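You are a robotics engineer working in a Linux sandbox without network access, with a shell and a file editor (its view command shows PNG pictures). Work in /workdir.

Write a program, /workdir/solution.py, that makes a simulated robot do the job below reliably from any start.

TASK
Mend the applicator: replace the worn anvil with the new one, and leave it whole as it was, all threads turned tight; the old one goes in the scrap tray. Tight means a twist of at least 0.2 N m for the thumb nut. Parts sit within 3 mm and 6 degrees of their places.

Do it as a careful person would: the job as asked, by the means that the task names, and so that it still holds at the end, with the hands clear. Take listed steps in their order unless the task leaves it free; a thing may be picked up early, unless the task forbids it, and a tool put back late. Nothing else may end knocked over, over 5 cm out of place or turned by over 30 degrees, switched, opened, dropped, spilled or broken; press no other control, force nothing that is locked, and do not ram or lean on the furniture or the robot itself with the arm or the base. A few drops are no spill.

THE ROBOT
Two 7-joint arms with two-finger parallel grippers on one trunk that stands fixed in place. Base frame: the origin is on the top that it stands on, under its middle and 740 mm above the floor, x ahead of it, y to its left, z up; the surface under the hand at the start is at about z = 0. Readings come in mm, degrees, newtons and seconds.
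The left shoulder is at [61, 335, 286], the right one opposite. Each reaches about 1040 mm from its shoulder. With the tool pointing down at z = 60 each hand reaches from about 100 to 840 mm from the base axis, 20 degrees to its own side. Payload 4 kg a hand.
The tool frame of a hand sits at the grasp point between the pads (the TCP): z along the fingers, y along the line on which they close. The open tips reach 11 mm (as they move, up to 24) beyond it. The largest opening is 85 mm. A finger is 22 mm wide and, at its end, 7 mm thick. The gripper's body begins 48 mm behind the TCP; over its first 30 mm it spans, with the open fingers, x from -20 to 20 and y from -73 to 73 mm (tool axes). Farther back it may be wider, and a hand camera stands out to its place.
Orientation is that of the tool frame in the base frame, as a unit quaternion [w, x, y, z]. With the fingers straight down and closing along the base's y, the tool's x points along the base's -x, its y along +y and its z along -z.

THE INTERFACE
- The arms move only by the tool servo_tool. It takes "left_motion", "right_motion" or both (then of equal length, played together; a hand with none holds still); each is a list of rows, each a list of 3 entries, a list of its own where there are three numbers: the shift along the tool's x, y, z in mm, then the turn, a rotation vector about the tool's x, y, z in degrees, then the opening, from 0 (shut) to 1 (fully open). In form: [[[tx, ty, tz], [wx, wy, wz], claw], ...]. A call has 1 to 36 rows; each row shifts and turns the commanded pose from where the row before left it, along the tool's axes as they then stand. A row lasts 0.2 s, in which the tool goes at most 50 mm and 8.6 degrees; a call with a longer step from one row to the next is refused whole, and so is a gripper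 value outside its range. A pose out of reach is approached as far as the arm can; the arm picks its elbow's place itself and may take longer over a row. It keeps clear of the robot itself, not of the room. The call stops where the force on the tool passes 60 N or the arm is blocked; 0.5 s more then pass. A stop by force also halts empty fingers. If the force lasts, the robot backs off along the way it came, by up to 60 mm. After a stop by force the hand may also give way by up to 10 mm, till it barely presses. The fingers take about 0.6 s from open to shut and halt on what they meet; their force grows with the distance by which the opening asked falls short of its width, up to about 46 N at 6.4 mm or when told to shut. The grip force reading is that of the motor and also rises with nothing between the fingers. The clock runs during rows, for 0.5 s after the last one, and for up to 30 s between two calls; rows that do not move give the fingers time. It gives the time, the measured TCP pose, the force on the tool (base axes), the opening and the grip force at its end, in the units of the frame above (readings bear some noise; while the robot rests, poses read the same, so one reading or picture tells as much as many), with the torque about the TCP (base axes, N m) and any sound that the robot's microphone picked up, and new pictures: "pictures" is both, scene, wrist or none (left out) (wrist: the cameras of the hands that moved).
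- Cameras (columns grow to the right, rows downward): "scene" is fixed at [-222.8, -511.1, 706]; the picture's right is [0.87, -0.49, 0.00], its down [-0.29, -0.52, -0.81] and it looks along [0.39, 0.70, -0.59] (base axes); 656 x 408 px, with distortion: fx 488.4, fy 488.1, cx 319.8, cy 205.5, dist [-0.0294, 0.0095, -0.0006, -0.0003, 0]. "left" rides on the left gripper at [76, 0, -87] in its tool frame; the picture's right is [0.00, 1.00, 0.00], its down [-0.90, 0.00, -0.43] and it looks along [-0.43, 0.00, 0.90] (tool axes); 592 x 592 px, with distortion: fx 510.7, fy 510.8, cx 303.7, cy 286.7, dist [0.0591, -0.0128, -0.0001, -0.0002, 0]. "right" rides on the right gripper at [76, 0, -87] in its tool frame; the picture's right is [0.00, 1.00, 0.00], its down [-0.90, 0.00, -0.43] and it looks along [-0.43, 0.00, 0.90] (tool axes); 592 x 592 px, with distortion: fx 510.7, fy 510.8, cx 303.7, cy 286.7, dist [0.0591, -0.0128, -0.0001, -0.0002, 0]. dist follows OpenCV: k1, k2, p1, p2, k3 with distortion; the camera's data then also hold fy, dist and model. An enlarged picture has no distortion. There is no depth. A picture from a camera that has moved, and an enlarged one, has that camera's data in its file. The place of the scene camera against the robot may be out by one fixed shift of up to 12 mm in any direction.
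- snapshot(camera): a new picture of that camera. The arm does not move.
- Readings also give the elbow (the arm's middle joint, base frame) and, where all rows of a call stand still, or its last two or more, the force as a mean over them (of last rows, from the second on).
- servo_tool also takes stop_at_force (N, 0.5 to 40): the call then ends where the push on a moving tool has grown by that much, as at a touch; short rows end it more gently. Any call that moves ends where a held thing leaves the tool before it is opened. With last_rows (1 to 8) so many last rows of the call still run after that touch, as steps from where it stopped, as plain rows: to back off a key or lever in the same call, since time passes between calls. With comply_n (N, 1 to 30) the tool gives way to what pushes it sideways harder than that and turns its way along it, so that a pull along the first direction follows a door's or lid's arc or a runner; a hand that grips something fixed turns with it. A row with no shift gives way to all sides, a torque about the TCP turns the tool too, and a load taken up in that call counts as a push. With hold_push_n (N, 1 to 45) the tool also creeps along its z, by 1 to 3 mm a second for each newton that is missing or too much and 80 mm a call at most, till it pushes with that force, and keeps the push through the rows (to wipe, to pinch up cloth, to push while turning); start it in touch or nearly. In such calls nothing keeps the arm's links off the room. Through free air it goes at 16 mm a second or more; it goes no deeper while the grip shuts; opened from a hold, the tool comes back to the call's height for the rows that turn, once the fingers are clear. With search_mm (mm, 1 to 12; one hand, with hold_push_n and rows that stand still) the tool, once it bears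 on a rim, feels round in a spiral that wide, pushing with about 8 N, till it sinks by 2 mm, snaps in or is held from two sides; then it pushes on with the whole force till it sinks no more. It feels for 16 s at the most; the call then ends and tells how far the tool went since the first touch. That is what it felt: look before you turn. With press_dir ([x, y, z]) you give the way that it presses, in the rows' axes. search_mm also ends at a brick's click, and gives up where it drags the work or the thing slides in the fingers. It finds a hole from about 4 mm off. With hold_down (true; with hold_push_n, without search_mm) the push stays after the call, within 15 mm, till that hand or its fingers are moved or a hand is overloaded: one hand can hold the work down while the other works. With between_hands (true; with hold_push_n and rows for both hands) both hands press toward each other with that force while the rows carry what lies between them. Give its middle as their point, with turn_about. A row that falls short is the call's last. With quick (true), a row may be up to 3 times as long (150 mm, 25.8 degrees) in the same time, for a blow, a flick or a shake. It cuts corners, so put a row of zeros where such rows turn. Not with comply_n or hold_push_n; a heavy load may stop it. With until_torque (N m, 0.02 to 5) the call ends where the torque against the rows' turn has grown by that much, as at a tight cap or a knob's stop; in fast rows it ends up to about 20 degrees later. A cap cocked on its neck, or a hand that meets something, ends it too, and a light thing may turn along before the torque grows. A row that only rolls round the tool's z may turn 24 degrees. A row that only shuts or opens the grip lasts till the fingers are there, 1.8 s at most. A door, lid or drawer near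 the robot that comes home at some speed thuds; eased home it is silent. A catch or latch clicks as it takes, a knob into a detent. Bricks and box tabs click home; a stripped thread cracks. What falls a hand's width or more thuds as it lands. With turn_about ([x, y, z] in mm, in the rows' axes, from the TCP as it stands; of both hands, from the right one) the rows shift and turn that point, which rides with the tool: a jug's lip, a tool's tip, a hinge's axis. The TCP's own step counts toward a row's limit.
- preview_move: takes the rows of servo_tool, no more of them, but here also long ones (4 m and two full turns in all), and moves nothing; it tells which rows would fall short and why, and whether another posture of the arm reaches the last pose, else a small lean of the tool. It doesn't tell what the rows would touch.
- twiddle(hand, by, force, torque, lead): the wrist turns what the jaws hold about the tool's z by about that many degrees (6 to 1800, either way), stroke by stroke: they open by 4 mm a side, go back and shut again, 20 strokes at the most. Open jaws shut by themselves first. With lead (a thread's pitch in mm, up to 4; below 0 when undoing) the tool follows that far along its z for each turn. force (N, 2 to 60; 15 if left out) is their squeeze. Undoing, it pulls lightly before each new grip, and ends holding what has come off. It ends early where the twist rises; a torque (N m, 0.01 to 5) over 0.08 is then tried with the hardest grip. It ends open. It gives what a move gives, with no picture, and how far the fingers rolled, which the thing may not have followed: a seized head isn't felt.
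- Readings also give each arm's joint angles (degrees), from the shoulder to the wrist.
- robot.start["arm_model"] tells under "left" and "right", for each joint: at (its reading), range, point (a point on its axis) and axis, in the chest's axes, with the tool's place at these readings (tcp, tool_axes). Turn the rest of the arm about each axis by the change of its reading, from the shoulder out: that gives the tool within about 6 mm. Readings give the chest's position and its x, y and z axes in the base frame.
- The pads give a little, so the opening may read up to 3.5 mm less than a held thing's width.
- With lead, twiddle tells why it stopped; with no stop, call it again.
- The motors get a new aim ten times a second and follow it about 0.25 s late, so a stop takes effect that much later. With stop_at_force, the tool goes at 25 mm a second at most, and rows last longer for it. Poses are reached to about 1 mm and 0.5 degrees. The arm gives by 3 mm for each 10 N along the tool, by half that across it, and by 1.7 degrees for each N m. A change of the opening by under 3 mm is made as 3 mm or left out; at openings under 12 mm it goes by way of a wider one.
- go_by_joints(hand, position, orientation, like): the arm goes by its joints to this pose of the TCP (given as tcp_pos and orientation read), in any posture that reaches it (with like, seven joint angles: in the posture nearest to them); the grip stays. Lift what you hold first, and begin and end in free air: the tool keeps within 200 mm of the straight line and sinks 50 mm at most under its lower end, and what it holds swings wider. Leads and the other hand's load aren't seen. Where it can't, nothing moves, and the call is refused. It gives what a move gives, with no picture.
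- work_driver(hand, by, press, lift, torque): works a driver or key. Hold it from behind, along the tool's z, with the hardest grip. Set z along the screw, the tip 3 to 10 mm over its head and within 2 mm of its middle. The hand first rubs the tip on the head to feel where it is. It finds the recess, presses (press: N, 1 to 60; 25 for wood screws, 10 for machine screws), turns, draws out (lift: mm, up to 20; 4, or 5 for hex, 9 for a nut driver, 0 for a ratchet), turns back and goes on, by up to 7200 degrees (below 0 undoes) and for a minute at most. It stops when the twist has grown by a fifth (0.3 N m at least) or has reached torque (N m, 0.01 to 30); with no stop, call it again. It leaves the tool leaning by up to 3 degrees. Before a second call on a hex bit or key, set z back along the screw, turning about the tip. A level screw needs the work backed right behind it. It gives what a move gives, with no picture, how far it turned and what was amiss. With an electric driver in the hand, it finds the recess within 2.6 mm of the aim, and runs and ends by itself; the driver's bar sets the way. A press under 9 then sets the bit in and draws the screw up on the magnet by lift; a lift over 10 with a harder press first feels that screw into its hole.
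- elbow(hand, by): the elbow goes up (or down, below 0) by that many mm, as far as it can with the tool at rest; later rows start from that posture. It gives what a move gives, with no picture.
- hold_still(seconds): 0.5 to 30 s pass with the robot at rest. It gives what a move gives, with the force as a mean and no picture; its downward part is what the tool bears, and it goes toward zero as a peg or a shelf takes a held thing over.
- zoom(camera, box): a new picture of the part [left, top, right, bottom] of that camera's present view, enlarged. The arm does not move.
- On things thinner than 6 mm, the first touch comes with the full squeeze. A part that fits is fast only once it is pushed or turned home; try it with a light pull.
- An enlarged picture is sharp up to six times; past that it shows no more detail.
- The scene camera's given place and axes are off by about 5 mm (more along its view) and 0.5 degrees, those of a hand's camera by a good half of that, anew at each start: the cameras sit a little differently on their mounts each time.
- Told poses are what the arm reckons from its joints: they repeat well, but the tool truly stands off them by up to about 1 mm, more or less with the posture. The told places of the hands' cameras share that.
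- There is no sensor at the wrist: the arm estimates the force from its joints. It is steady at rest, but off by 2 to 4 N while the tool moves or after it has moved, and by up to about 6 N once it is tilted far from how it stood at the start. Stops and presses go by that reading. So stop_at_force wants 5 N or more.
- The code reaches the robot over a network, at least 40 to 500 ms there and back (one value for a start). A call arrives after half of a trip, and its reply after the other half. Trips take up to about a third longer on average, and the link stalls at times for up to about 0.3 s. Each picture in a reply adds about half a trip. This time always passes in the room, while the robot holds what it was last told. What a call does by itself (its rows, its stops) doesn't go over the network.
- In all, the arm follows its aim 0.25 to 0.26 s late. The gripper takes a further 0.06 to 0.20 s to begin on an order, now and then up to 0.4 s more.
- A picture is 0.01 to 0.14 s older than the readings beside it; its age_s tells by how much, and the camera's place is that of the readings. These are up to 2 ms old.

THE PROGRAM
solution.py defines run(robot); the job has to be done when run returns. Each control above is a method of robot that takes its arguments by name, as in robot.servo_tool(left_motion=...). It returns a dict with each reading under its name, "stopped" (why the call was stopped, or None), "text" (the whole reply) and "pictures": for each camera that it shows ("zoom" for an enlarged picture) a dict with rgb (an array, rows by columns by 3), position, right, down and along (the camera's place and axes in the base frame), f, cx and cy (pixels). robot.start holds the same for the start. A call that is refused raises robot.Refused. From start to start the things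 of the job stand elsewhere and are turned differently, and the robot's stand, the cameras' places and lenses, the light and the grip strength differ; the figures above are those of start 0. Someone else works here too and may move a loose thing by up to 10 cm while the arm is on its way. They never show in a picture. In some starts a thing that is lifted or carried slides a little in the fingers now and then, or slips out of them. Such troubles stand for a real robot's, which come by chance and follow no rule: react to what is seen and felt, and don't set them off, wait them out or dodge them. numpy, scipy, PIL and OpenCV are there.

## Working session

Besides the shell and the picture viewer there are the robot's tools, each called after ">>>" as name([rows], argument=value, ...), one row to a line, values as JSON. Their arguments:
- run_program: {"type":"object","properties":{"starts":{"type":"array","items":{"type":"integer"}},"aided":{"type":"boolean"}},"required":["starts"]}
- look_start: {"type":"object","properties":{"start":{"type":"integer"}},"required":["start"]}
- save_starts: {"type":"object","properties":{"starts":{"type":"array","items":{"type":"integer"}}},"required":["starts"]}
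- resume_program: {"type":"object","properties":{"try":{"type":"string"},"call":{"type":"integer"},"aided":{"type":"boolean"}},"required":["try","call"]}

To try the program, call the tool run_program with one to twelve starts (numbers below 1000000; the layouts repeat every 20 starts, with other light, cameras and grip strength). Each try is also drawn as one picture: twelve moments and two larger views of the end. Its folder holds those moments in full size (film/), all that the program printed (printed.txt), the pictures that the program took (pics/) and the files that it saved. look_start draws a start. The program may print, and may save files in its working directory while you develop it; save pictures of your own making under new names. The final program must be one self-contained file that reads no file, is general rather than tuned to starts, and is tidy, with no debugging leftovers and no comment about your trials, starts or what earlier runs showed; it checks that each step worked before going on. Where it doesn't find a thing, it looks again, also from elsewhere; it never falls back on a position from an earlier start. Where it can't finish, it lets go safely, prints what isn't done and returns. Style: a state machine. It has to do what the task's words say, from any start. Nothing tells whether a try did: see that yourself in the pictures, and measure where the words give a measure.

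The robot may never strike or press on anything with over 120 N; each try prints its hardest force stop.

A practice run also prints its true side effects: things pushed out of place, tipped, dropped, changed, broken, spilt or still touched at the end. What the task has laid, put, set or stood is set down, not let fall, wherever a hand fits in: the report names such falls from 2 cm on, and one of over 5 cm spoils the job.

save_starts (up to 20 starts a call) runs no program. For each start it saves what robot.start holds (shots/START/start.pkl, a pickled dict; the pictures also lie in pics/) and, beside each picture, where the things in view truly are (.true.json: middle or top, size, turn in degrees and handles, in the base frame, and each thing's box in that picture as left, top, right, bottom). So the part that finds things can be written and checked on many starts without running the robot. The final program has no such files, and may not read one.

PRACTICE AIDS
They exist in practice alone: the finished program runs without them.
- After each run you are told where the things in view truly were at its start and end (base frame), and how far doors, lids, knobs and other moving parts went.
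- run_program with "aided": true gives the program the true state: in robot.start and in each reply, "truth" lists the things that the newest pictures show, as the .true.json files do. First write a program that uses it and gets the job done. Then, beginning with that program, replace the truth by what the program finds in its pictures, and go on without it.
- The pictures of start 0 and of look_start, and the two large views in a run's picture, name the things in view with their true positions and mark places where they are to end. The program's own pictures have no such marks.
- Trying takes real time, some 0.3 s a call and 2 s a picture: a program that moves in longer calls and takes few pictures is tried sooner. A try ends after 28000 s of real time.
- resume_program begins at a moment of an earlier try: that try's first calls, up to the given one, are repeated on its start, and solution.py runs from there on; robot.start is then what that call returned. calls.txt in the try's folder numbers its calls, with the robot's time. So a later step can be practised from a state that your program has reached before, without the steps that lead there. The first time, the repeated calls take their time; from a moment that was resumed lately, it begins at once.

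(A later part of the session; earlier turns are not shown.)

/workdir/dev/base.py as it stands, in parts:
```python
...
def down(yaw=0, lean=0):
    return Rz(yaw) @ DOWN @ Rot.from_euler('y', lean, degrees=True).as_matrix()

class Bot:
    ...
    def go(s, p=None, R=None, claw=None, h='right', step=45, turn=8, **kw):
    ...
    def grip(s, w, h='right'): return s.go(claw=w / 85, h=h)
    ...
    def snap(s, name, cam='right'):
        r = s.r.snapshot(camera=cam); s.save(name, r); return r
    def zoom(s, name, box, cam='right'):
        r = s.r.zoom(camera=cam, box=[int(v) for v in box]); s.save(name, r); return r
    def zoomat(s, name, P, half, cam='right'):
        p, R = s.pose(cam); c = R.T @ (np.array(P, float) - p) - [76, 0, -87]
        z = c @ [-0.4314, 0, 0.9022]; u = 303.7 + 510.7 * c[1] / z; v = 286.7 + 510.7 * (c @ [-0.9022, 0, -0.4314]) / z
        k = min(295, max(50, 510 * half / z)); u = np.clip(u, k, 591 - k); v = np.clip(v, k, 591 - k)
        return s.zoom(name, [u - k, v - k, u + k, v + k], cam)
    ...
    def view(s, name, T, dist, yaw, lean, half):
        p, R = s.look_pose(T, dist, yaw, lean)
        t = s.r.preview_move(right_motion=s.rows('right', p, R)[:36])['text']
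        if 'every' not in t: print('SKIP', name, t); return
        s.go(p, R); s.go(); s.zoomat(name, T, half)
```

View /workdir/pics/a.png

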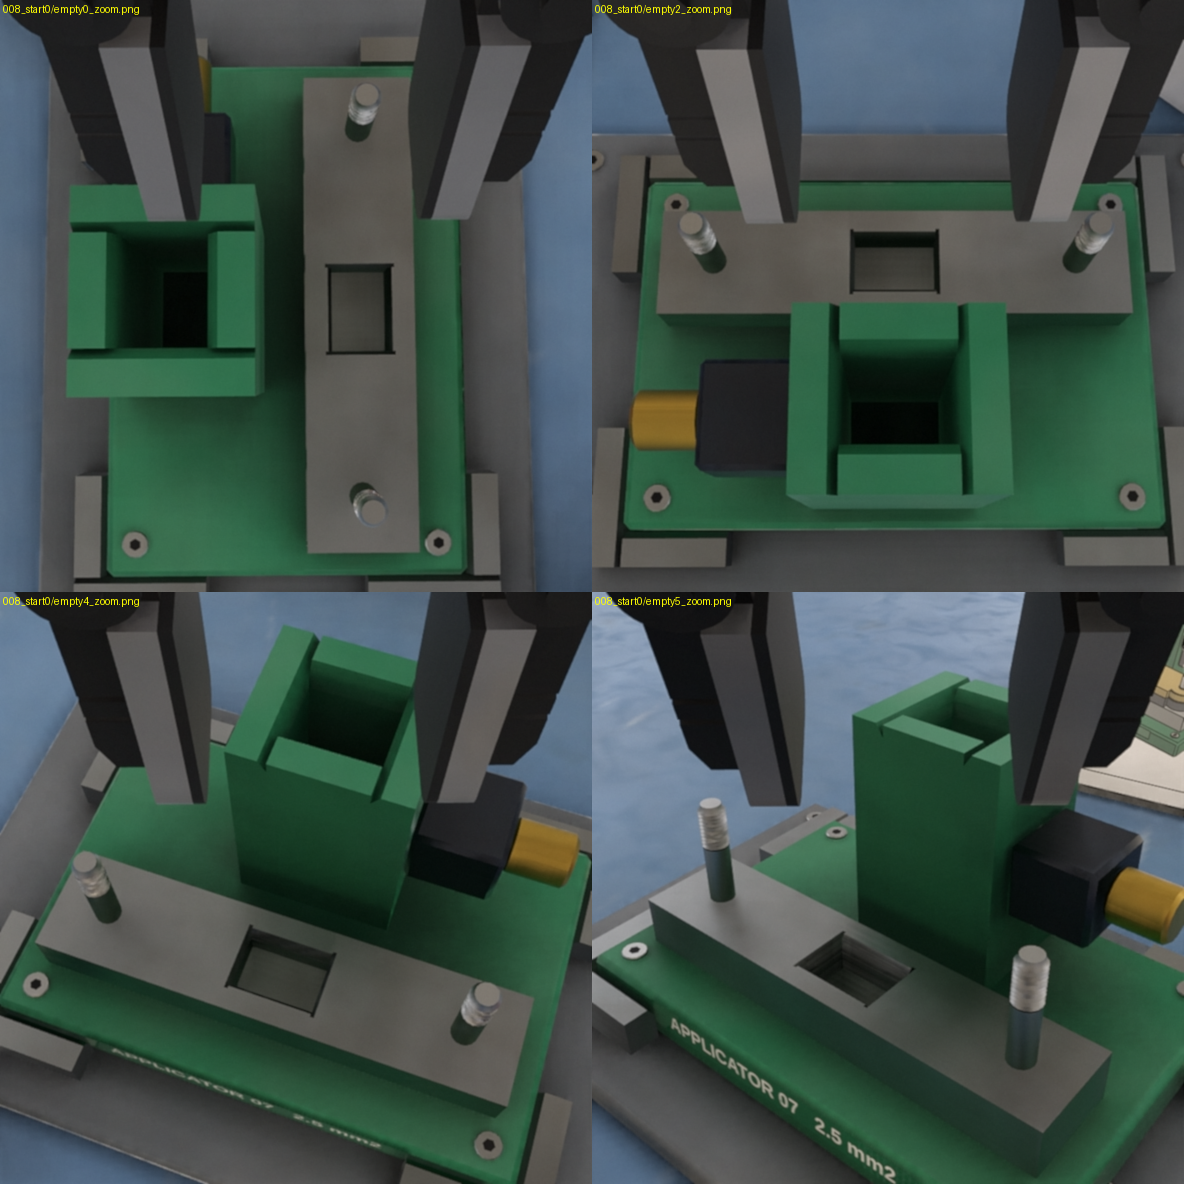

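View /workdir/pics/b.png

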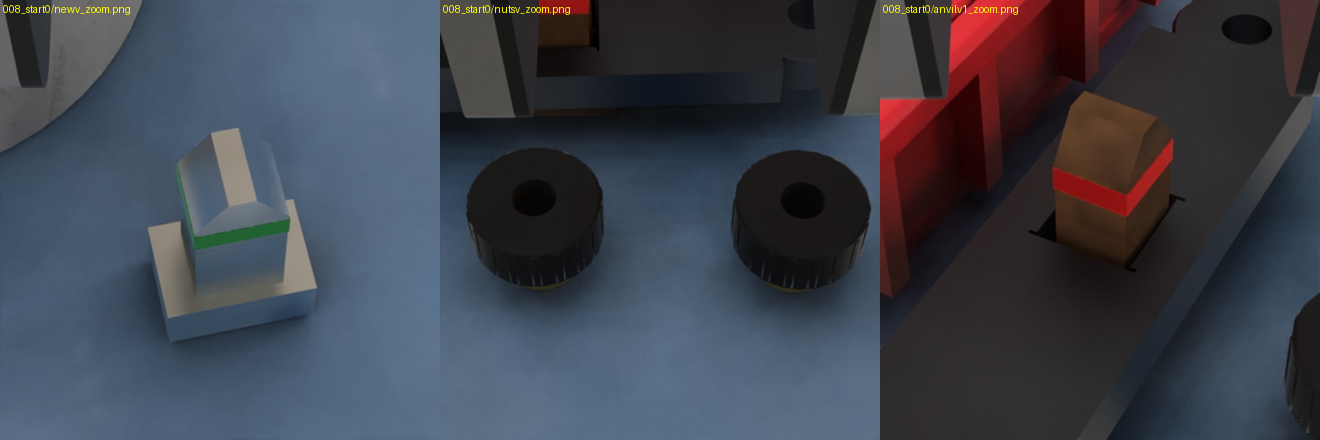

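```bash
cd /workdir && cat dev/base.py > solution.py; cat >> solution.py <<'EOF'
def run(robot):
    b = Bot(robot)
    p = b.cmd['right'][0]
    b.go([p[0], p[1], 360])
    b.go([210, 90, 340], down(0)); b.go(); tr = b.snap('sC')['truth']
    b.go([210, 50, 340], down(-90)); b.go(); tr += b.snap('sA')['truth']
    b.go([200, 170, 340], down(-175)); b.go(); tr += b.snap('sB')['truth']
    F = np.array([t['centre'] for t in tr if t['name'] == 'applicator frame'][0]) * [1, 1, 0]
    A = [t['centre'] for t in tr if t['name'] == 'new anvil']
    if A: b.zoomat('anvil_far', A[0], 45)
    b.view('c0', F + [0, 0, 55], 290, -180, 0, 110)
    b.view('c1', F + [0, 0, 55], 290, -100, 0, 110)
    b.view('c2', F + [0, 0, 55], 290, 10, 0, 110)
    b.go([200, 60, 300], down(-120), claw=26/85); b.go(); b.zoom('f26', [150, 280, 450, 580])
    b.grip(0); b.zoom('f0', [150, 280, 450, 580]); b.grip(85)
    if A:
        A = np.array(A[0])
        b.view('a0', A, 300, -175, 0, 40)
        b.view('a1', A, 300, -235, 0, 40)
        b.view('a2', A, 300, -125, 0, 40)
EOF
```

```text
(no output)
```

>>> run_program(starts=[20,21,22,23,24,25,26,27,28,29,30,31], aided=true)

```text
start 20: the program ran to its end; ended at 52 s after 41 calls; force stops 0; side effects: none; picture: runs/009_start20/film.png
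truly, at the start (base frame, mm): new anvil middle [56.0, 75.0, 22.0], turned -68.0 degrees; anvil keeper middle [168.0, 200.0, 45.0], turned -90.0 degrees; terminal guide middle [168.0, 200.0, 54.0], turned -90.0 degrees; applicator ram middle [197.0, 200.0, 92.0], turned -90.0 degrees; thumb nut middle [168.0, 254.0, 68.0], turned -90.0 degrees; thumb nut middle [168.0, 146.0, 68.0], turned -90.0 degrees; worn anvil middle [168.0, 200.0, 50.0], turned -90.0 degrees; scrap tray top [170.0, -120.0, 6.0], turned -90.0 degrees; leaflet middle [485.0, 89.0, 133.0], turned -81.0 degrees; applicator frame middle [190.0, 200.0, 53.0], turned -90.0 degrees; scrap tray middle [170.0, -120.0, 20.0], turned -90.0 degrees
truly, at the end (base frame, mm): new anvil middle [56.0, 75.0, 22.0], turned -68.0 degrees; anvil keeper middle [168.0, 200.0, 45.0], turned -90.0 degrees; terminal guide middle [168.0, 200.0, 54.0], turned -90.0 degrees; applicator ram middle [197.0, 200.0, 92.0], turned -90.0 degrees; thumb nut middle [168.0, 254.0, 68.0], turned -90.0 degrees; thumb nut middle [168.0, 146.0, 68.0], turned -90.0 degrees; worn anvil middle [168.0, 200.0, 50.0], turned -90.0 degrees; scrap tray top [170.0, -120.0, 6.0], turned -90.0 degrees; applicator frame middle [190.0, 200.0, 53.0], turned -90.0 degrees; scrap tray middle [170.0, -120.0, 20.0], turned -90.0 degrees; leaflet middle [485.0, 89.0, 133.0], turned -81.0 degrees
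 z [-0.11 -0.01] F [-0.4, -1.3, 0.7] T [-0.01, -0.21, 0.03] w 85.1 0.0 j [ 88  30  25  62 -12  90 -60] stop None t 14.4
go [239.6 200.5 229.9] yaw -180.0 z [0.11 0.  ] F [0.8, -0.2, -0.2] T [-0.09, -0.02, -0.06] w 85.1 0.0 j [ 84  38  24  68 -15  77 -61] stop None t 17.1
go [239.4 200.2 230.2] yaw 180.0 z [0.23 0.11] F [0.4, -0.6, -1.2] T [0.0, 0.01, 0.0] w 85.1 0.1 j [ 84  38  24  68 -15  76 -61] stop None t 18.1
go [199.  248.3 229.9] yaw -100.0 z [ 0.32 -0.03] F [0.3, -0.2, -0.4] T [-0.16, -0.08, -0.03] w 85.1 0.0 j [79 43  6 58 -4 80  6] stop None t 21.7
go [198.8 248.3 229.8] yaw -100.1 z [0.25 0.06] F [0.4, -0.2, 0.0] T [-0.1, -0.06, -0.01] w 85.1 0.0 j [79 43  6 58 -4 80  6] stop None t 22.7
go [142.7 191.7 229.6] yaw 9.9 z [0.23 0.02] F [0.9, 0.0, 0.3] T [-0.02, 0.1, 0.11] w 85.1 0.1 j [ 70  35 -20  75  12  72 100] stop None t 27.1
go [142.2 192.1 229.7] yaw 9.8 z [0.23 0.02] F [0.6, 0.1, 0.3] T [-0.01, 0.02, 0.07] w 85.1 0.0 j [ 70  35 -20  75  12  72 100] stop None t 28.1
go [199.7  60.2 299.2] yaw -120.1 z [ 0.06 -0.1 ] F [-0.1, 0.2, -1.1] T [-0.05, -0.09, 0.05] w 26.0 0.0 j [76 15  7 90 -2 75 -8] stop None t 33.0
go [200.2  60.1 299.2] yaw -120.1 z [ 0.11 -0.2 ] F [0.5, -0.2, -1.1] T [0.01, 0.01, -0.01] w 26.0 0.1 j [76 15  7 90 -2 75 -8] stop None t 34.0
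go [200.2  60.1 299.3] yaw -120.1 z [ 0.11 -0.2 ] F [0.5, -0.2, -1.0] T [0.01, 0.0, 0.0] w 0.0 37.9 j [76 15  7 90 -2 75 -8] stop None t 36.0
go [200.2  60.1 299.3] yaw -120.1 z [ 0.11 -0.2 ] F [0.5, -0.3, -1.1] T [0.02, 0.01, -0.01] w 84.7 0.1 j [76 15  7 90 -2 75 -8] stop None t 38.1
go [109.5  79.9 204.8] yaw -175.2 z [-0.11 -0.12] F [-0.5, -0.3, -0.3] T [0.02, -0.06, 0.0] w 84.7 0.0 j [ 94  20  15 102  -6  59 -72] stop None t 40.9
go [109.6  79.9 204.8] yaw -175.0 z [-0.11 -0.01] F [-0.5, -0.4, -0.3] T [0.0, -0.09, 0.0] w 84.7 0.1 j [ 94  20  15 102  -6  58 -72] stop None t 41.9
go [ 86.3  31.5 204.7] yaw 125.0 z [0.16 0.3 ] F [-0.4, -1.4, -0.4] T [0.19, -0.09, 0.08] w 84.7 0.0 j [ 106   15   26  111   -7   55 -132] stop None t 45.0
go [ 86.6  31.7 204.6] yaw 125.2 z [0.15 0.05] F [-0.3, -1.3, -0.5] T [0.18, -0.08, 0.07] w 84.7 0.1 j [ 106   15   26  111   -8   56 -132] stop None t 46.0
go [ 87.6 119.1 204.7] yaw -124.8 z [ 0.15 -0.05] F [-0.3, -0.6, 0.1] T [-0.04, -0.2, -0.09] w 84.7 0.2 j [ 87  25   1  94   0  61 -31] stop None t 50.4
go [ 87.6 119.2 205. ] yaw -125.0 z [ 0.05 -0.1 ] F [-0.4, -0.7, -0.2] T [-0.01, -0.18, -0.01] w 84.7 0.0 j [ 87  25   1  94   0  61 -31] stop None t 51.4

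start 21: the program ran to its end; ended at 52 s after 41 calls; force stops 0; side effects: none; picture: runs/009_start21/film.png
truly, at the start (base frame, mm): new anvil middle [193.0, 40.0, 22.0], turned -22.0 degrees; anvil keeper middle [168.0, 200.0, 45.0], turned -90.0 degrees; terminal guide middle [168.0, 200.0, 54.0], turned -90.0 degrees; applicator ram middle [197.0, 200.0, 92.0], turned -90.0 degrees; thumb nut middle [168.0, 254.0, 68.0], turned -90.0 degrees; thumb nut middle [168.0, 146.0, 68.0], turned -90.0 degrees; worn anvil middle [168.0, 200.0, 50.0], turned -90.0 degrees; scrap tray top [170.0, -120.0, 6.0], turned -90.0 degrees; leaflet middle [449.0, 239.0, 133.0], turned -103.0 degrees; applicator frame middle [190.0, 200.0, 53.0], turned -90.0 degrees; scrap tray middle [170.0, -120.0, 20.0], turned -90.0 degrees
truly, at the end (base frame, mm): new anvil middle [193.0, 40.0, 22.0], turned -22.0 degrees; anvil keeper middle [168.0, 200.0, 45.0], turned -90.0 degrees; terminal guide middle [168.0, 200.0, 54.0], turned -90.0 degrees; applicator ram middle [197.0, 200.0, 92.0], turned -90.0 degrees; thumb nut middle [168.0, 254.0, 68.0], turned -90.0 degrees; thumb nut middle [168.0, 146.0, 68.0], turned -90.0 degrees; worn anvil middle [168.0, 200.0, 50.0], turned -90.0 degrees; scrap tray top [170.0, -120.0, 6.0], turned -90.0 degrees; applicator frame middle [190.0, 200.0, 53.0], turned -90.0 degrees; scrap tray middle [170.0, -120.0, 20.0], turned -90.0 degrees; leaflet middle [449.0, 239.0, 133.0], turned -103.0 degrees
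0.  340.1] yaw -175.0 z [0. 0.] F [0.8, -0.4, -2.2] T [0.05, -0.06, 0.05] w 85.0 0.1 j [ 87  30  25  62 -12  90 -60] stop None t 13.4
go [239.7 199.4 229.6] yaw -180.0 z [0.11 0.  ] F [-1.4, -0.4, -0.1] T [0.02, -0.25, 0.16] w 85.0 0.2 j [ 84  38  24  68 -15  76 -61] stop None t 16.4
go [239.5 199.2 229.8] yaw 180.0 z [0.23 0.11] F [-0.3, 0.8, -0.7] T [-0.1, -0.05, 0.12] w 85.0 0.0 j [ 84  38  24  68 -15  76 -61] stop None t 17.4
go [198.6 248.6 228.9] yaw -100.1 z [ 0.16 -0.01] F [1.1, -0.9, -1.4] T [0.13, 0.09, 0.08] w 85.0 0.0 j [79 43  5 58 -4 80  6] stop None t 21.2
go [198.4 248.5 229.3] yaw -100.3 z [0.09 0.07] F [1.3, -1.0, -1.2] T [0.14, 0.13, 0.08] w 85.0 0.0 j [79 43  6 58 -4 80  6] stop None t 22.3
go [142.1 191.4 229.9] yaw 10.1 z [0.22 0.13] F [0.6, 0.8, 0.2] T [-0.04, 0.24, 0.01] w 85.0 0.0 j [ 70  35 -20  75  12  72 100] stop None t 26.9
go [142.1 191.7 229.6] yaw 9.9 z [0.11 0.01] F [0.8, 1.1, -1.0] T [-0.16, 0.27, 0.06] w 85.0 0.1 j [ 70  35 -20  75  12  72 100] stop None t 27.9
go [200.3  60.3 299.5] yaw -120.4 z [-0.06  0.1 ] F [0.3, 1.2, -1.3] T [-0.25, 0.22, 0.15] w 26.1 0.1 j [75 15  7 90 -2 75 -8] stop None t 32.8
go [200.1  60.2 299.5] yaw -120.3 z [0.1  0.06] F [0.1, 0.9, -1.2] T [-0.21, 0.19, 0.16] w 26.1 0.1 j [75 15  7 90 -2 75 -8] stop None t 33.8
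go [200.1  60.2 299.5] yaw -120.3 z [0.1  0.06] F [0.0, 0.8, -1.2] T [-0.19, 0.19, 0.15] w 0.0 32.3 j [75 15  7 90 -2 75 -8] stop None t 35.6
go [200.1  60.2 299.5] yaw -120.3 z [0.1  0.06] F [-0.2, 1.0, -1.2] T [-0.23, 0.17, 0.16] w 85.0 0.0 j [75 15  7 90 -2 75 -8] stop None t 37.8
go [247.4  44.4 204.5] yaw -175.1 z [-0.34 -0.01] F [-1.3, 0.2, 0.6] T [-0.04, -0.3, 0.1] w 85.0 0.0 j [ 77  21  19 101  -8  59 -50] stop None t 40.4
go [247.   44.5 205. ] yaw -174.8 z [-0.23 -0.01] F [-1.4, 0.1, 0.7] T [-0.02, -0.33, 0.1] w 85.0 0.1 j [ 77  21  19 101  -8  59 -50] stop None t 41.5
go [224.   -3.7 204.9] yaw 124.9 z [-0.1   0.05] F [0.6, -0.2, 0.1] T [0.18, 0.19, 0.17] w 85.0 0.1 j [  88   16   31  111  -10   56 -108] stop None t 44.8
go [224.3  -3.6 204.5] yaw 124.8 z [-0.21 -0.15] F [0.5, 0.9, 0.8] T [0.06, 0.14, 0.24] w 85.0 0.1 j [  88   16   31  111  -10   56 -107] stop None t 45.8
go [224.2  83.8 205. ] yaw -125.0 z [ 0.   -0.26] F [-0.5, -1.0, -0.9] T [0.11, -0.1, 0.13] w 85.0 0.1 j [ 74  24   8  95  -3  61 -10] stop None t 50.4
go [224.   83.6 204.8] yaw -125.2 z [ 0.   -0.26] F [-0.7, -0.8, -1.1] T [0.07, -0.13, 0.12] w 85.0 0.0 j [ 74  24   8  96  -3  61 -10] stop None t 51.5

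start 22: the program ran to its end; ended at 48 s after 41 calls; force stops 0; side effects: none; picture: runs/009_start22/film.png
truly, at the start (base frame, mm): new anvil middle [45.0, 119.0, 22.0], turned 90.0 degrees; anvil keeper middle [168.0, 200.0, 45.0], turned -90.0 degrees; terminal guide middle [168.0, 200.0, 54.0], turned -90.0 degrees; applicator ram middle [197.0, 200.0, 92.0], turned -90.0 degrees; thumb nut middle [168.0, 254.0, 68.0], turned -90.0 degrees; thumb nut middle [168.0, 146.0, 68.0], turned -90.0 degrees; worn anvil middle [168.0, 200.0, 50.0], turned -90.0 degrees; scrap tray top [170.0, -120.0, 6.0], turned -90.0 degrees; leaflet middle [457.0, 202.0, 133.0], turned -81.0 degrees; applicator frame middle [190.0, 200.0, 53.0], turned -90.0 degrees; scrap tray middle [170.0, -120.0, 20.0], turned -90.0 degrees
truly, at the end (base frame, mm): new anvil middle [45.0, 119.0, 22.0], turned 90.0 degrees; anvil keeper middle [168.0, 200.0, 45.0], turned -90.0 degrees; terminal guide middle [168.0, 200.0, 54.0], turned -90.0 degrees; applicator ram middle [197.0, 200.0, 92.0], turned -90.0 degrees; thumb nut middle [168.0, 254.0, 68.0], turned -90.0 degrees; thumb nut middle [168.0, 146.0, 68.0], turned -90.0 degrees; worn anvil middle [168.0, 200.0, 50.0], turned -90.0 degrees; scrap tray top [170.0, -120.0, 6.0], turned -90.0 degrees; applicator frame middle [190.0, 200.0, 53.0], turned -90.0 degrees; scrap tray middle [170.0, -120.0, 20.0], turned -90.0 degrees; leaflet middle [457.0, 202.0, 133.0], turned -81.0 degrees
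o [200.4 169.4 339.8] yaw -175.1 z [-0.22 -0.12] F [0.8, -1.5, 0.6] T [0.24, 0.07, 0.04] w 85.2 0.0 j [ 87  30  25  62 -12  90 -60] stop None t 12.5
go [239.5 199.4 229.9] yaw -179.9 z [0. 0.] F [0.2, -1.8, 1.0] T [0.22, 0.06, -0.01] w 85.2 0.1 j [ 84  38  24  68 -15  76 -61] stop None t 14.9
go [239.4 199.5 229.4] yaw -179.9 z [0.11 0.11] F [0.5, -1.6, 0.7] T [0.18, 0.06, -0.03] w 85.2 0.1 j [ 84  38  24  68 -15  76 -61] stop None t 15.8
go [199.  248.2 229.3] yaw -99.8 z [-0.25 -0.06] F [0.7, -1.2, 1.0] T [0.32, 0.06, 0.03] w 85.2 0.1 j [78 43  5 58 -4 80  6] stop None t 19.5
go [198.9 248.1 229.5] yaw -99.8 z [-0.32  0.03] F [0.7, -1.2, 0.9] T [0.33, 0.07, 0.01] w 85.2 0.0 j [78 43  5 58 -4 80  6] stop None t 20.4
go [141.8 191.3 229.2] yaw 10.3 z [0.2  0.36] F [1.8, -1.1, -0.1] T [0.18, 0.24, 0.14] w 85.2 0.1 j [ 70  34 -20  75  12  72 100] stop None t 24.7
go [141.8 191.4 229.2] yaw 10.1 z [0.09 0.24] F [1.7, -0.8, 0.0] T [0.17, 0.22, 0.14] w 85.2 0.1 j [ 70  35 -20  75  12  72 100] stop None t 25.7
go [200.5  59.8 299.1] yaw -120.2 z [-0.16  0.04] F [2.5, -0.8, 1.2] T [0.19, 0.32, 0.04] w 25.5 0.0 j [75 15  7 90 -2 75 -8] stop None t 30.2
go [199.9  60.  299.3] yaw -120.0 z [0.1  0.06] F [1.7, -1.4, 1.0] T [0.22, 0.25, 0.01] w 25.5 0.0 j [76 15  7 90 -2 75 -8] stop None t 31.1
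go [199.9  59.9 299.3] yaw -120.0 z [0.1  0.06] F [1.8, -1.4, 1.0] T [0.23, 0.27, 0.02] w 0.0 39.6 j [76 15  7 90 -2 75 -8] stop None t 32.7
go [199.9  59.9 299.3] yaw -120.0 z [0.1  0.06] F [1.8, -1.5, 1.2] T [0.24, 0.27, 0.02] w 84.8 0.0 j [76 15  7 90 -2 75 -8] stop None t 34.7
go [ 98.1 124.  204.1] yaw -175.0 z [ 0.01 -0.23] F [1.1, -0.6, 1.1] T [0.11, 0.13, 0.08] w 84.8 0.0 j [ 95  26  15  94  -7  62 -73] stop None t 37.1
go [ 98.5 123.8 204.5] yaw -174.8 z [-0.11 -0.12] F [1.4, -0.5, 1.0] T [0.15, 0.16, 0.05] w 84.8 0.2 j [ 95  26  15  94  -7  62 -73] stop None t 38.1
go [ 75.2  74.9 205.5] yaw 124.7 z [-0.15  0.21] F [1.4, -1.3, 0.8] T [0.08, 0.3, 0.09] w 84.8 0.0 j [ 108   20   28  104  -11   58 -132] stop None t 41.1
go [ 75.5  75.2 205.3] yaw 124.9 z [-0.15  0.21] F [1.5, -1.3, 0.9] T [0.07, 0.3, 0.09] w 84.8 0.1 j [ 108   20   28  104  -11   58 -131] stop None t 42.0
go [ 75.7 163.1 205.2] yaw -124.7 z [-0.05  0.1 ] F [-0.1, -1.2, 1.0] T [0.17, -0.08, 0.07] w 84.8 0.0 j [ 90  30   2  86  -1  64 -32] stop None t 46.2
go [ 75.7 162.9 205.2] yaw -125.0 z [-0.05  0.1 ] F [-0.1, -1.2, 1.0] T [0.16, -0.09, 0.05] w 84.8 0.1 j [ 90  30   2  86  -1  64 -32] stop None t 47.2

start 23: the program ran to its end; ended at 48 s after 41 calls; force stops 0; side effects: none; picture: runs/009_start23/film.png
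truly, at the start (base frame, mm): new anvil middle [98.0, -27.0, 22.0], turned -104.0 degrees; anvil keeper middle [118.0, 150.0, 45.0], turned -90.0 degrees; terminal guide middle [118.0, 150.0, 54.0], turned -90.0 degrees; applicator ram middle [147.0, 150.0, 92.0], turned -90.0 degrees; thumb nut middle [118.0, 204.0, 68.0], turned -90.0 degrees; thumb nut middle [118.0, 96.0, 68.0], turned -90.0 degrees; worn anvil middle [118.0, 150.0, 50.0], turned -90.0 degrees; scrap tray top [120.0, -170.0, 6.0], turned -90.0 degrees; leaflet middle [348.0, 21.0, 133.0], turned -97.0 degrees; applicator frame middle [140.0, 150.0, 53.0], turned -90.0 degrees
truly, at the end (base frame, mm): new anvil middle [98.0, -27.0, 22.0], turned -104.0 degrees; anvil keeper middle [118.0, 150.0, 45.0], turned -90.0 degrees; terminal guide middle [118.0, 150.0, 54.0], turned -90.0 degrees; applicator ram middle [147.0, 150.0, 92.0], turned -90.0 degrees; thumb nut middle [118.0, 204.0, 68.0], turned -90.0 degrees; thumb nut middle [118.0, 96.0, 68.0], turned -90.0 degrees; worn anvil middle [118.0, 150.0, 50.0], turned -90.0 degrees; scrap tray top [120.0, -170.0, 6.0], turned -90.0 degrees; applicator frame middle [140.0, 150.0, 53.0], turned -90.0 degrees; leaflet middle [348.0, 21.0, 133.0], turned -97.0 degrees; scrap tray middle [120.0, -170.0, 20.0], turned -90.0 degrees
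 None t 12.8
go [200.3 170.5 339.5] yaw -175.1 z [-0.11 -0.  ] F [0.2, -0.4, 1.3] T [0.12, 0.12, 0.1] w 85.3 0.0 j [ 90  30  29  62 -14  91 -59] stop None t 13.8
go [189.2 150.4 229.3] yaw -180.0 z [0.   0.23] F [0.2, 0.5, 1.1] T [0.03, 0.09, 0.0] w 85.3 0.0 j [ 94  31  30  83 -16  70 -61] stop None t 16.0
go [189.2 150.2 229.7] yaw -180.0 z [0.   0.23] F [0.2, 0.7, 0.9] T [0.03, 0.07, 0.01] w 85.3 0.0 j [ 94  31  30  83 -16  70 -61] stop None t 16.9
go [148.8 199.  229.2] yaw -99.8 z [-0.01 -0.16] F [0.0, -0.5, 0.6] T [0.2, -0.02, -0.02] w 85.3 0.0 j [86 34 10 73 -6 73  4] stop None t 20.3
go [148.7 198.9 229.2] yaw -99.9 z [-0.01 -0.16] F [-0.2, -0.8, 0.4] T [0.23, -0.04, 0.01] w 85.3 0.1 j [86 34 10 73 -6 73  4] stop None t 21.2
go [ 91.8 142.2 229.9] yaw 9.9 z [0.33 0.14] F [1.4, 1.1, -0.5] T [0.11, 0.31, 0.12] w 85.3 0.1 j [ 75  27 -17  87   8  67  96] stop None t 25.4
go [ 91.8 142.3 229.6] yaw 9.8 z [0.23 0.02] F [1.4, 1.1, -0.6] T [0.12, 0.31, 0.11] w 85.3 0.0 j [ 75  27 -17  87   8  67  96] stop None t 26.3
go [200.   59.9 298.8] yaw -120.2 z [-0.16  0.04] F [-0.5, 0.1, 0.8] T [0.08, 0.06, -0.03] w 25.5 0.1 j [78 15 10 90 -3 75 -7] stop None t 30.8
go [199.7  60.2 298.8] yaw -120.0 z [-0.06  0.1 ] F [-0.6, 0.2, 0.8] T [0.09, 0.05, -0.03] w 25.5 0.0 j [78 15 10 90 -3 75 -7] stop None t 31.7
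go [199.7  60.2 298.7] yaw -120.0 z [-0.06  0.1 ] F [-0.6, 0.2, 0.9] T [0.08, 0.04, -0.03] w 0.0 37.0 j [78 15 10 90 -3 75 -7] stop None t 33.4
go [199.9  60.  299.5] yaw -120.0 z [-0.06  0.1 ] F [0.0, 0.6, 0.9] T [0.04, 0.11, -0.07] w 84.7 0.2 j [78 15 10 90 -3 75 -7] stop None t 35.3
go [151.4 -22.6 204.4] yaw -175.2 z [0. 0.] F [0.3, 0.6, 0.7] T [0.1, 0.32, 0.03] w 84.7 0.1 j [ 89   9  18 118  -4  54 -64] stop None t 37.7
go [151.3 -22.5 204.5] yaw -175.1 z [0. 0.] F [0.7, 1.1, 0.7] T [0.02, 0.37, 0.03] w 84.7 0.1 j [ 89   9  18 118  -4  54 -64] stop None t 38.7
go [128.6 -70.4 204.5] yaw 124.8 z [ 0. -0.] F [1.7, 2.0, 0.8] T [-0.1, 0.44, 0.01] w 84.7 0.0 j [  94    2   20  126   -1   52 -129] stop None t 41.6
go [128.5 -70.4 204.5] yaw 125.0 z [ 0. -0.] F [1.5, 2.0, 1.1] T [-0.13, 0.43, 0.02] w 84.7 0.0 j [  94    2   20  126   -1   52 -129] stop None t 42.5
go [128.4  17.4 204.8] yaw -125.1 z [-0.1  -0.31] F [-0.3, -1.8, 0.7] T [0.4, -0.04, -0.05] w 84.7 0.0 j [ 85  13   8 112  -2  55 -21] stop None t 46.6
go [128.4  17.1 204.9] yaw -125.3 z [-0.15 -0.21] F [-0.2, -1.8, 0.8] T [0.39, -0.03, -0.05] w 84.7 0.0 j [ 85  13   8 112  -2  55 -21] stop None t 47.5

start 24: the program ran to its end; ended at 43 s after 41 calls; force stops 0; side effects: none; picture: runs/009_start24/film.png
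truly, at the start (base frame, mm): new anvil middle [122.0, 26.0, 22.0], turned -82.0 degrees; anvil keeper middle [168.0, 200.0, 45.0], turned -90.0 degrees; terminal guide middle [168.0, 200.0, 54.0], turned -90.0 degrees; applicator ram middle [197.0, 200.0, 92.0], turned -90.0 degrees; thumb nut middle [168.0, 254.0, 68.0], turned -90.0 degrees; thumb nut middle [168.0, 146.0, 68.0], turned -90.0 degrees; worn anvil middle [168.0, 200.0, 50.0], turned -90.0 degrees; scrap tray top [170.0, -120.0, 6.0], turned -90.0 degrees; leaflet middle [445.0, 296.0, 133.0], turned -95.0 degrees; applicator frame middle [190.0, 200.0, 53.0], turned -90.0 degrees; scrap tray middle [170.0, -120.0, 20.0], turned -90.0 degrees
truly, at the end (base frame, mm): new anvil middle [122.0, 26.0, 22.0], turned -82.0 degrees; anvil keeper middle [168.0, 200.0, 45.0], turned -90.0 degrees; terminal guide middle [168.0, 200.0, 54.0], turned -90.0 degrees; applicator ram middle [197.0, 200.0, 92.0], turned -90.0 degrees; thumb nut middle [168.0, 254.0, 68.0], turned -90.0 degrees; thumb nut middle [168.0, 146.0, 68.0], turned -90.0 degrees; worn anvil middle [168.0, 200.0, 50.0], turned -90.0 degrees; scrap tray top [170.0, -120.0, 6.0], turned -90.0 degrees; applicator frame middle [190.0, 200.0, 53.0], turned -90.0 degrees; scrap tray middle [170.0, -120.0, 20.0], turned -90.0 degrees; leaflet middle [445.0, 296.0, 133.0], turned -95.0 degrees
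74.7 z [ 0.01 -0.23] F [-0.4, 0.2, 2.6] T [0.07, -0.07, 0.02] w 85.2 0.0 j [ 87  30  24  62 -12  90 -61] stop None t 12.6
go [238.7 200.4 229.4] yaw -180.0 z [ 0.11 -0.23] F [-1.0, 1.2, 0.1] T [-0.18, -0.29, 0.04] w 85.2 0.0 j [ 84  39  25  68 -16  77 -60] stop None t 14.4
go [239.  200.  229.6] yaw 179.9 z [ 0.23 -0.11] F [-0.7, 0.7, -0.5] T [-0.17, -0.28, 0.03] w 85.2 0.0 j [ 84  38  25  68 -16  77 -60] stop None t 15.2
go [197.9 248.3 229.8] yaw -100.0 z [ 0.07 -0.09] F [-1.2, -1.5, -0.3] T [0.41, -0.12, 0.07] w 85.2 0.0 j [79 43  6 58 -4 80  6] stop None t 18.1
go [198.2 248.2 229.7] yaw -100.2 z [-0.01 -0.16] F [-1.1, -1.5, -0.4] T [0.41, -0.11, 0.06] w 85.2 0.0 j [79 43  6 58 -4 80  6] stop None t 18.9
go [141.5 190.8 229.5] yaw 10.0 z [-0.01  0.11] F [0.4, 0.0, 1.3] T [0.01, 0.01, -0.02] w 85.2 0.1 j [ 69  35 -20  75  12  72 100] stop None t 22.7
go [141.6 190.9 229.2] yaw 10.0 z [-0.01  0.11] F [-0.4, 0.4, 1.5] T [-0.08, -0.11, -0.01] w 85.2 0.1 j [ 69  35 -20  75  12  72 100] stop None t 23.5
go [199.7  59.7 299.3] yaw -120.0 z [-0.02  0.26] F [-1.9, 0.5, 0.7] T [-0.09, -0.34, 0.08] w 25.7 0.1 j [75 15  6 90 -2 75 -8] stop None t 27.7
go [199.6  60.  299. ] yaw -119.7 z [0.1  0.06] F [-2.0, 0.7, 0.7] T [-0.11, -0.35, 0.08] w 25.7 0.0 j [75 15  6 90 -2 75 -8] stop None t 28.5
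go [199.6  60.  298.9] yaw -119.7 z [0.1  0.06] F [-1.8, 0.6, 0.8] T [-0.1, -0.33, 0.08] w 0.0 34.0 j [75 15  6 90 -2 75 -8] stop None t 29.9
go [199.6  60.  298.9] yaw -119.7 z [0.1  0.06] F [-1.9, 0.7, 0.7] T [-0.11, -0.33, 0.08] w 85.2 0.1 j [75 15  6 90 -2 75 -8] stop None t 31.6
go [175.5  30.4 204.1] yaw -175.0 z [-0.11 -0.12] F [0.2, 0.0, -0.9] T [0.17, 0.05, 0.01] w 85.2 0.1 j [ 84  16  16 108  -5  56 -61] stop None t 33.8
go [175.2  30.5 204.6] yaw -175.0 z [-0.11 -0.12] F [0.1, 0.0, -1.0] T [0.19, 0.02, 0.01] w 85.2 0.0 j [ 84  16  16 108  -5  56 -61] stop None t 34.6
go [152.8 -17.7 204.8] yaw 125.0 z [ 0.1  -0.05] F [-0.7, -0.3, -0.7] T [0.16, -0.11, 0.09] w 85.2 0.1 j [  94   10   24  117   -5   54 -122] stop None t 37.4
go [153.2 -17.8 204.7] yaw 125.0 z [0.15 0.05] F [0.9, -1.3, 0.5] T [0.38, 0.08, 0.09] w 85.2 0.0 j [  94   10   24  117   -5   54 -122] stop None t 38.2
go [153.   70.  204.9] yaw -125.0 z [0.26 0.  ] F [-0.5, 0.0, 2.7] T [0.24, -0.19, 0.03] w 85.2 0.1 j [ 80  20   4 102  -1  58 -20] stop None t 41.9
go [152.9  69.4 204.4] yaw -125.2 z [0.1  0.05] F [0.2, 0.6, 0.9] T [0.16, -0.06, 0.04] w 85.2 0.0 j [ 80  20   4 102  -1  58 -21] stop None t 42.7

start 25: the program ran to its end; ended at 33 s after 35 calls; force stops 0; side effects: none; picture: runs/009_start25/film.png
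truly, at the start (base frame, mm): new anvil middle [12.0, 255.0, 22.0], turned -69.0 degrees; anvil keeper middle [168.0, 200.0, 45.0], turned -90.0 degrees; terminal guide middle [168.0, 200.0, 54.0], turned -90.0 degrees; applicator ram middle [197.0, 200.0, 92.0], turned -90.0 degrees; thumb nut middle [168.0, 254.0, 68.0], turned -90.0 degrees; thumb nut middle [168.0, 146.0, 68.0], turned -90.0 degrees; worn anvil middle [168.0, 200.0, 50.0], turned -90.0 degrees; scrap tray top [170.0, -120.0, 6.0], turned -90.0 degrees; leaflet middle [436.0, 186.0, 133.0], turned -101.0 degrees; applicator frame middle [190.0, 200.0, 53.0], turned -90.0 degrees; scrap tray middle [170.0, -120.0, 20.0], turned -90.0 degrees
truly, at the end (base frame, mm): new anvil middle [12.0, 255.0, 22.0], turned -69.0 degrees; anvil keeper middle [168.0, 200.0, 45.0], turned -90.0 degrees; terminal guide middle [168.0, 200.0, 54.0], turned -90.0 degrees; applicator ram middle [197.0, 200.0, 92.0], turned -90.0 degrees; thumb nut middle [168.0, 254.0, 68.0], turned -90.0 degrees; thumb nut middle [168.0, 146.0, 68.0], turned -90.0 degrees; worn anvil middle [168.0, 200.0, 50.0], turned -90.0 degrees; scrap tray top [170.0, -120.0, 6.0], turned -90.0 degrees; applicator frame middle [190.0, 200.0, 53.0], turned -90.0 degrees; leaflet middle [436.0, 186.0, 133.0], turned -101.0 degrees; scrap tray middle [170.0, -120.0, 20.0], turned -90.0 degrees
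.05] w 85.2 0.0 j [78 13 13 85 -3 82 25] stop None t 7.0
go [200.3 170.8 339.6] yaw -175.0 z [ 0.13 -0.34] F [0.8, 1.1, 0.6] T [-0.44, 0.2, 0.15] w 85.2 0.0 j [ 88  30  27  62 -13  91 -60] stop None t 9.9
go [200.5 170.5 339.9] yaw -174.8 z [ 0.12 -0.22] F [0.6, 1.2, 0.6] T [-0.45, 0.18, 0.16] w 85.2 0.0 j [ 88  30  27  62 -13  91 -60] stop None t 10.7
go [240.  200.3 230.1] yaw 179.7 z [ 0. -0.] F [0.7, 0.7, 0.5] T [-0.34, 0.1, -0.11] w 85.2 0.2 j [ 84  39  26  68 -16  77 -60] stop None t 12.2
go [239.5 200.6 229.5] yaw 179.8 z [ 0.11 -0.  ] F [0.5, 0.5, 0.0] T [-0.31, 0.08, -0.1] w 85.2 0.1 j [ 84  39  26  68 -16  77 -60] stop None t 13.0
go [199.7 248.5 228.6] yaw -100.2 z [ 0.07 -0.09] F [1.0, 0.7, -0.2] T [-0.34, 0.4, 0.07] w 85.2 0.1 j [79 43  7 58 -5 80  6] stop None t 15.7
go [199.5 248.6 229.2] yaw -100.4 z [ 0.16 -0.01] F [1.3, 0.7, -0.1] T [-0.34, 0.43, 0.08] w 85.2 0.0 j [80 43  7 58 -5 80  6] stop None t 16.5
go [142.2 191.8 229. ] yaw 10.1 z [0.1  0.12] F [0.3, 0.4, 0.8] T [-0.21, 0.08, 0.16] w 85.2 0.1 j [ 70  34 -19  75  11  72 101] stop None t 20.1
go [142.4 192.2 229.9] yaw 10.1 z [0.1  0.12] F [0.6, 0.8, 0.7] T [-0.26, 0.19, 0.06] w 85.2 0.0 j [ 70  35 -19  75  11  72 101] stop None t 20.9
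go [200.3  60.4 299.1] yaw -120.4 z [0. 0.] F [0.1, 1.1, -0.2] T [-0.56, 0.05, -0.01] w 26.4 0.1 j [76 15  8 90 -2 75 -8] stop None t 25.0
go [200.2  60.6 298.8] yaw -120.3 z [ 0.06 -0.1 ] F [0.1, 1.0, 0.0] T [-0.54, 0.06, -0.01] w 26.4 0.0 j [76 15  8 90 -2 75 -8] stop None t 25.7
go [200.2  60.6 298.7] yaw -120.3 z [ 0.06 -0.1 ] F [0.2, 1.0, 0.0] T [-0.55, 0.06, -0.01] w 0.0 31.7 j [76 15  8 90 -2 75 -8] stop None t 27.1
go [200.2  60.6 298.7] yaw -120.3 z [ 0.06 -0.1 ] F [0.2, 0.9, -0.1] T [-0.53, 0.06, -0.01] w 84.8 0.0 j [76 15  8 90 -2 75 -8] stop None t 28.6
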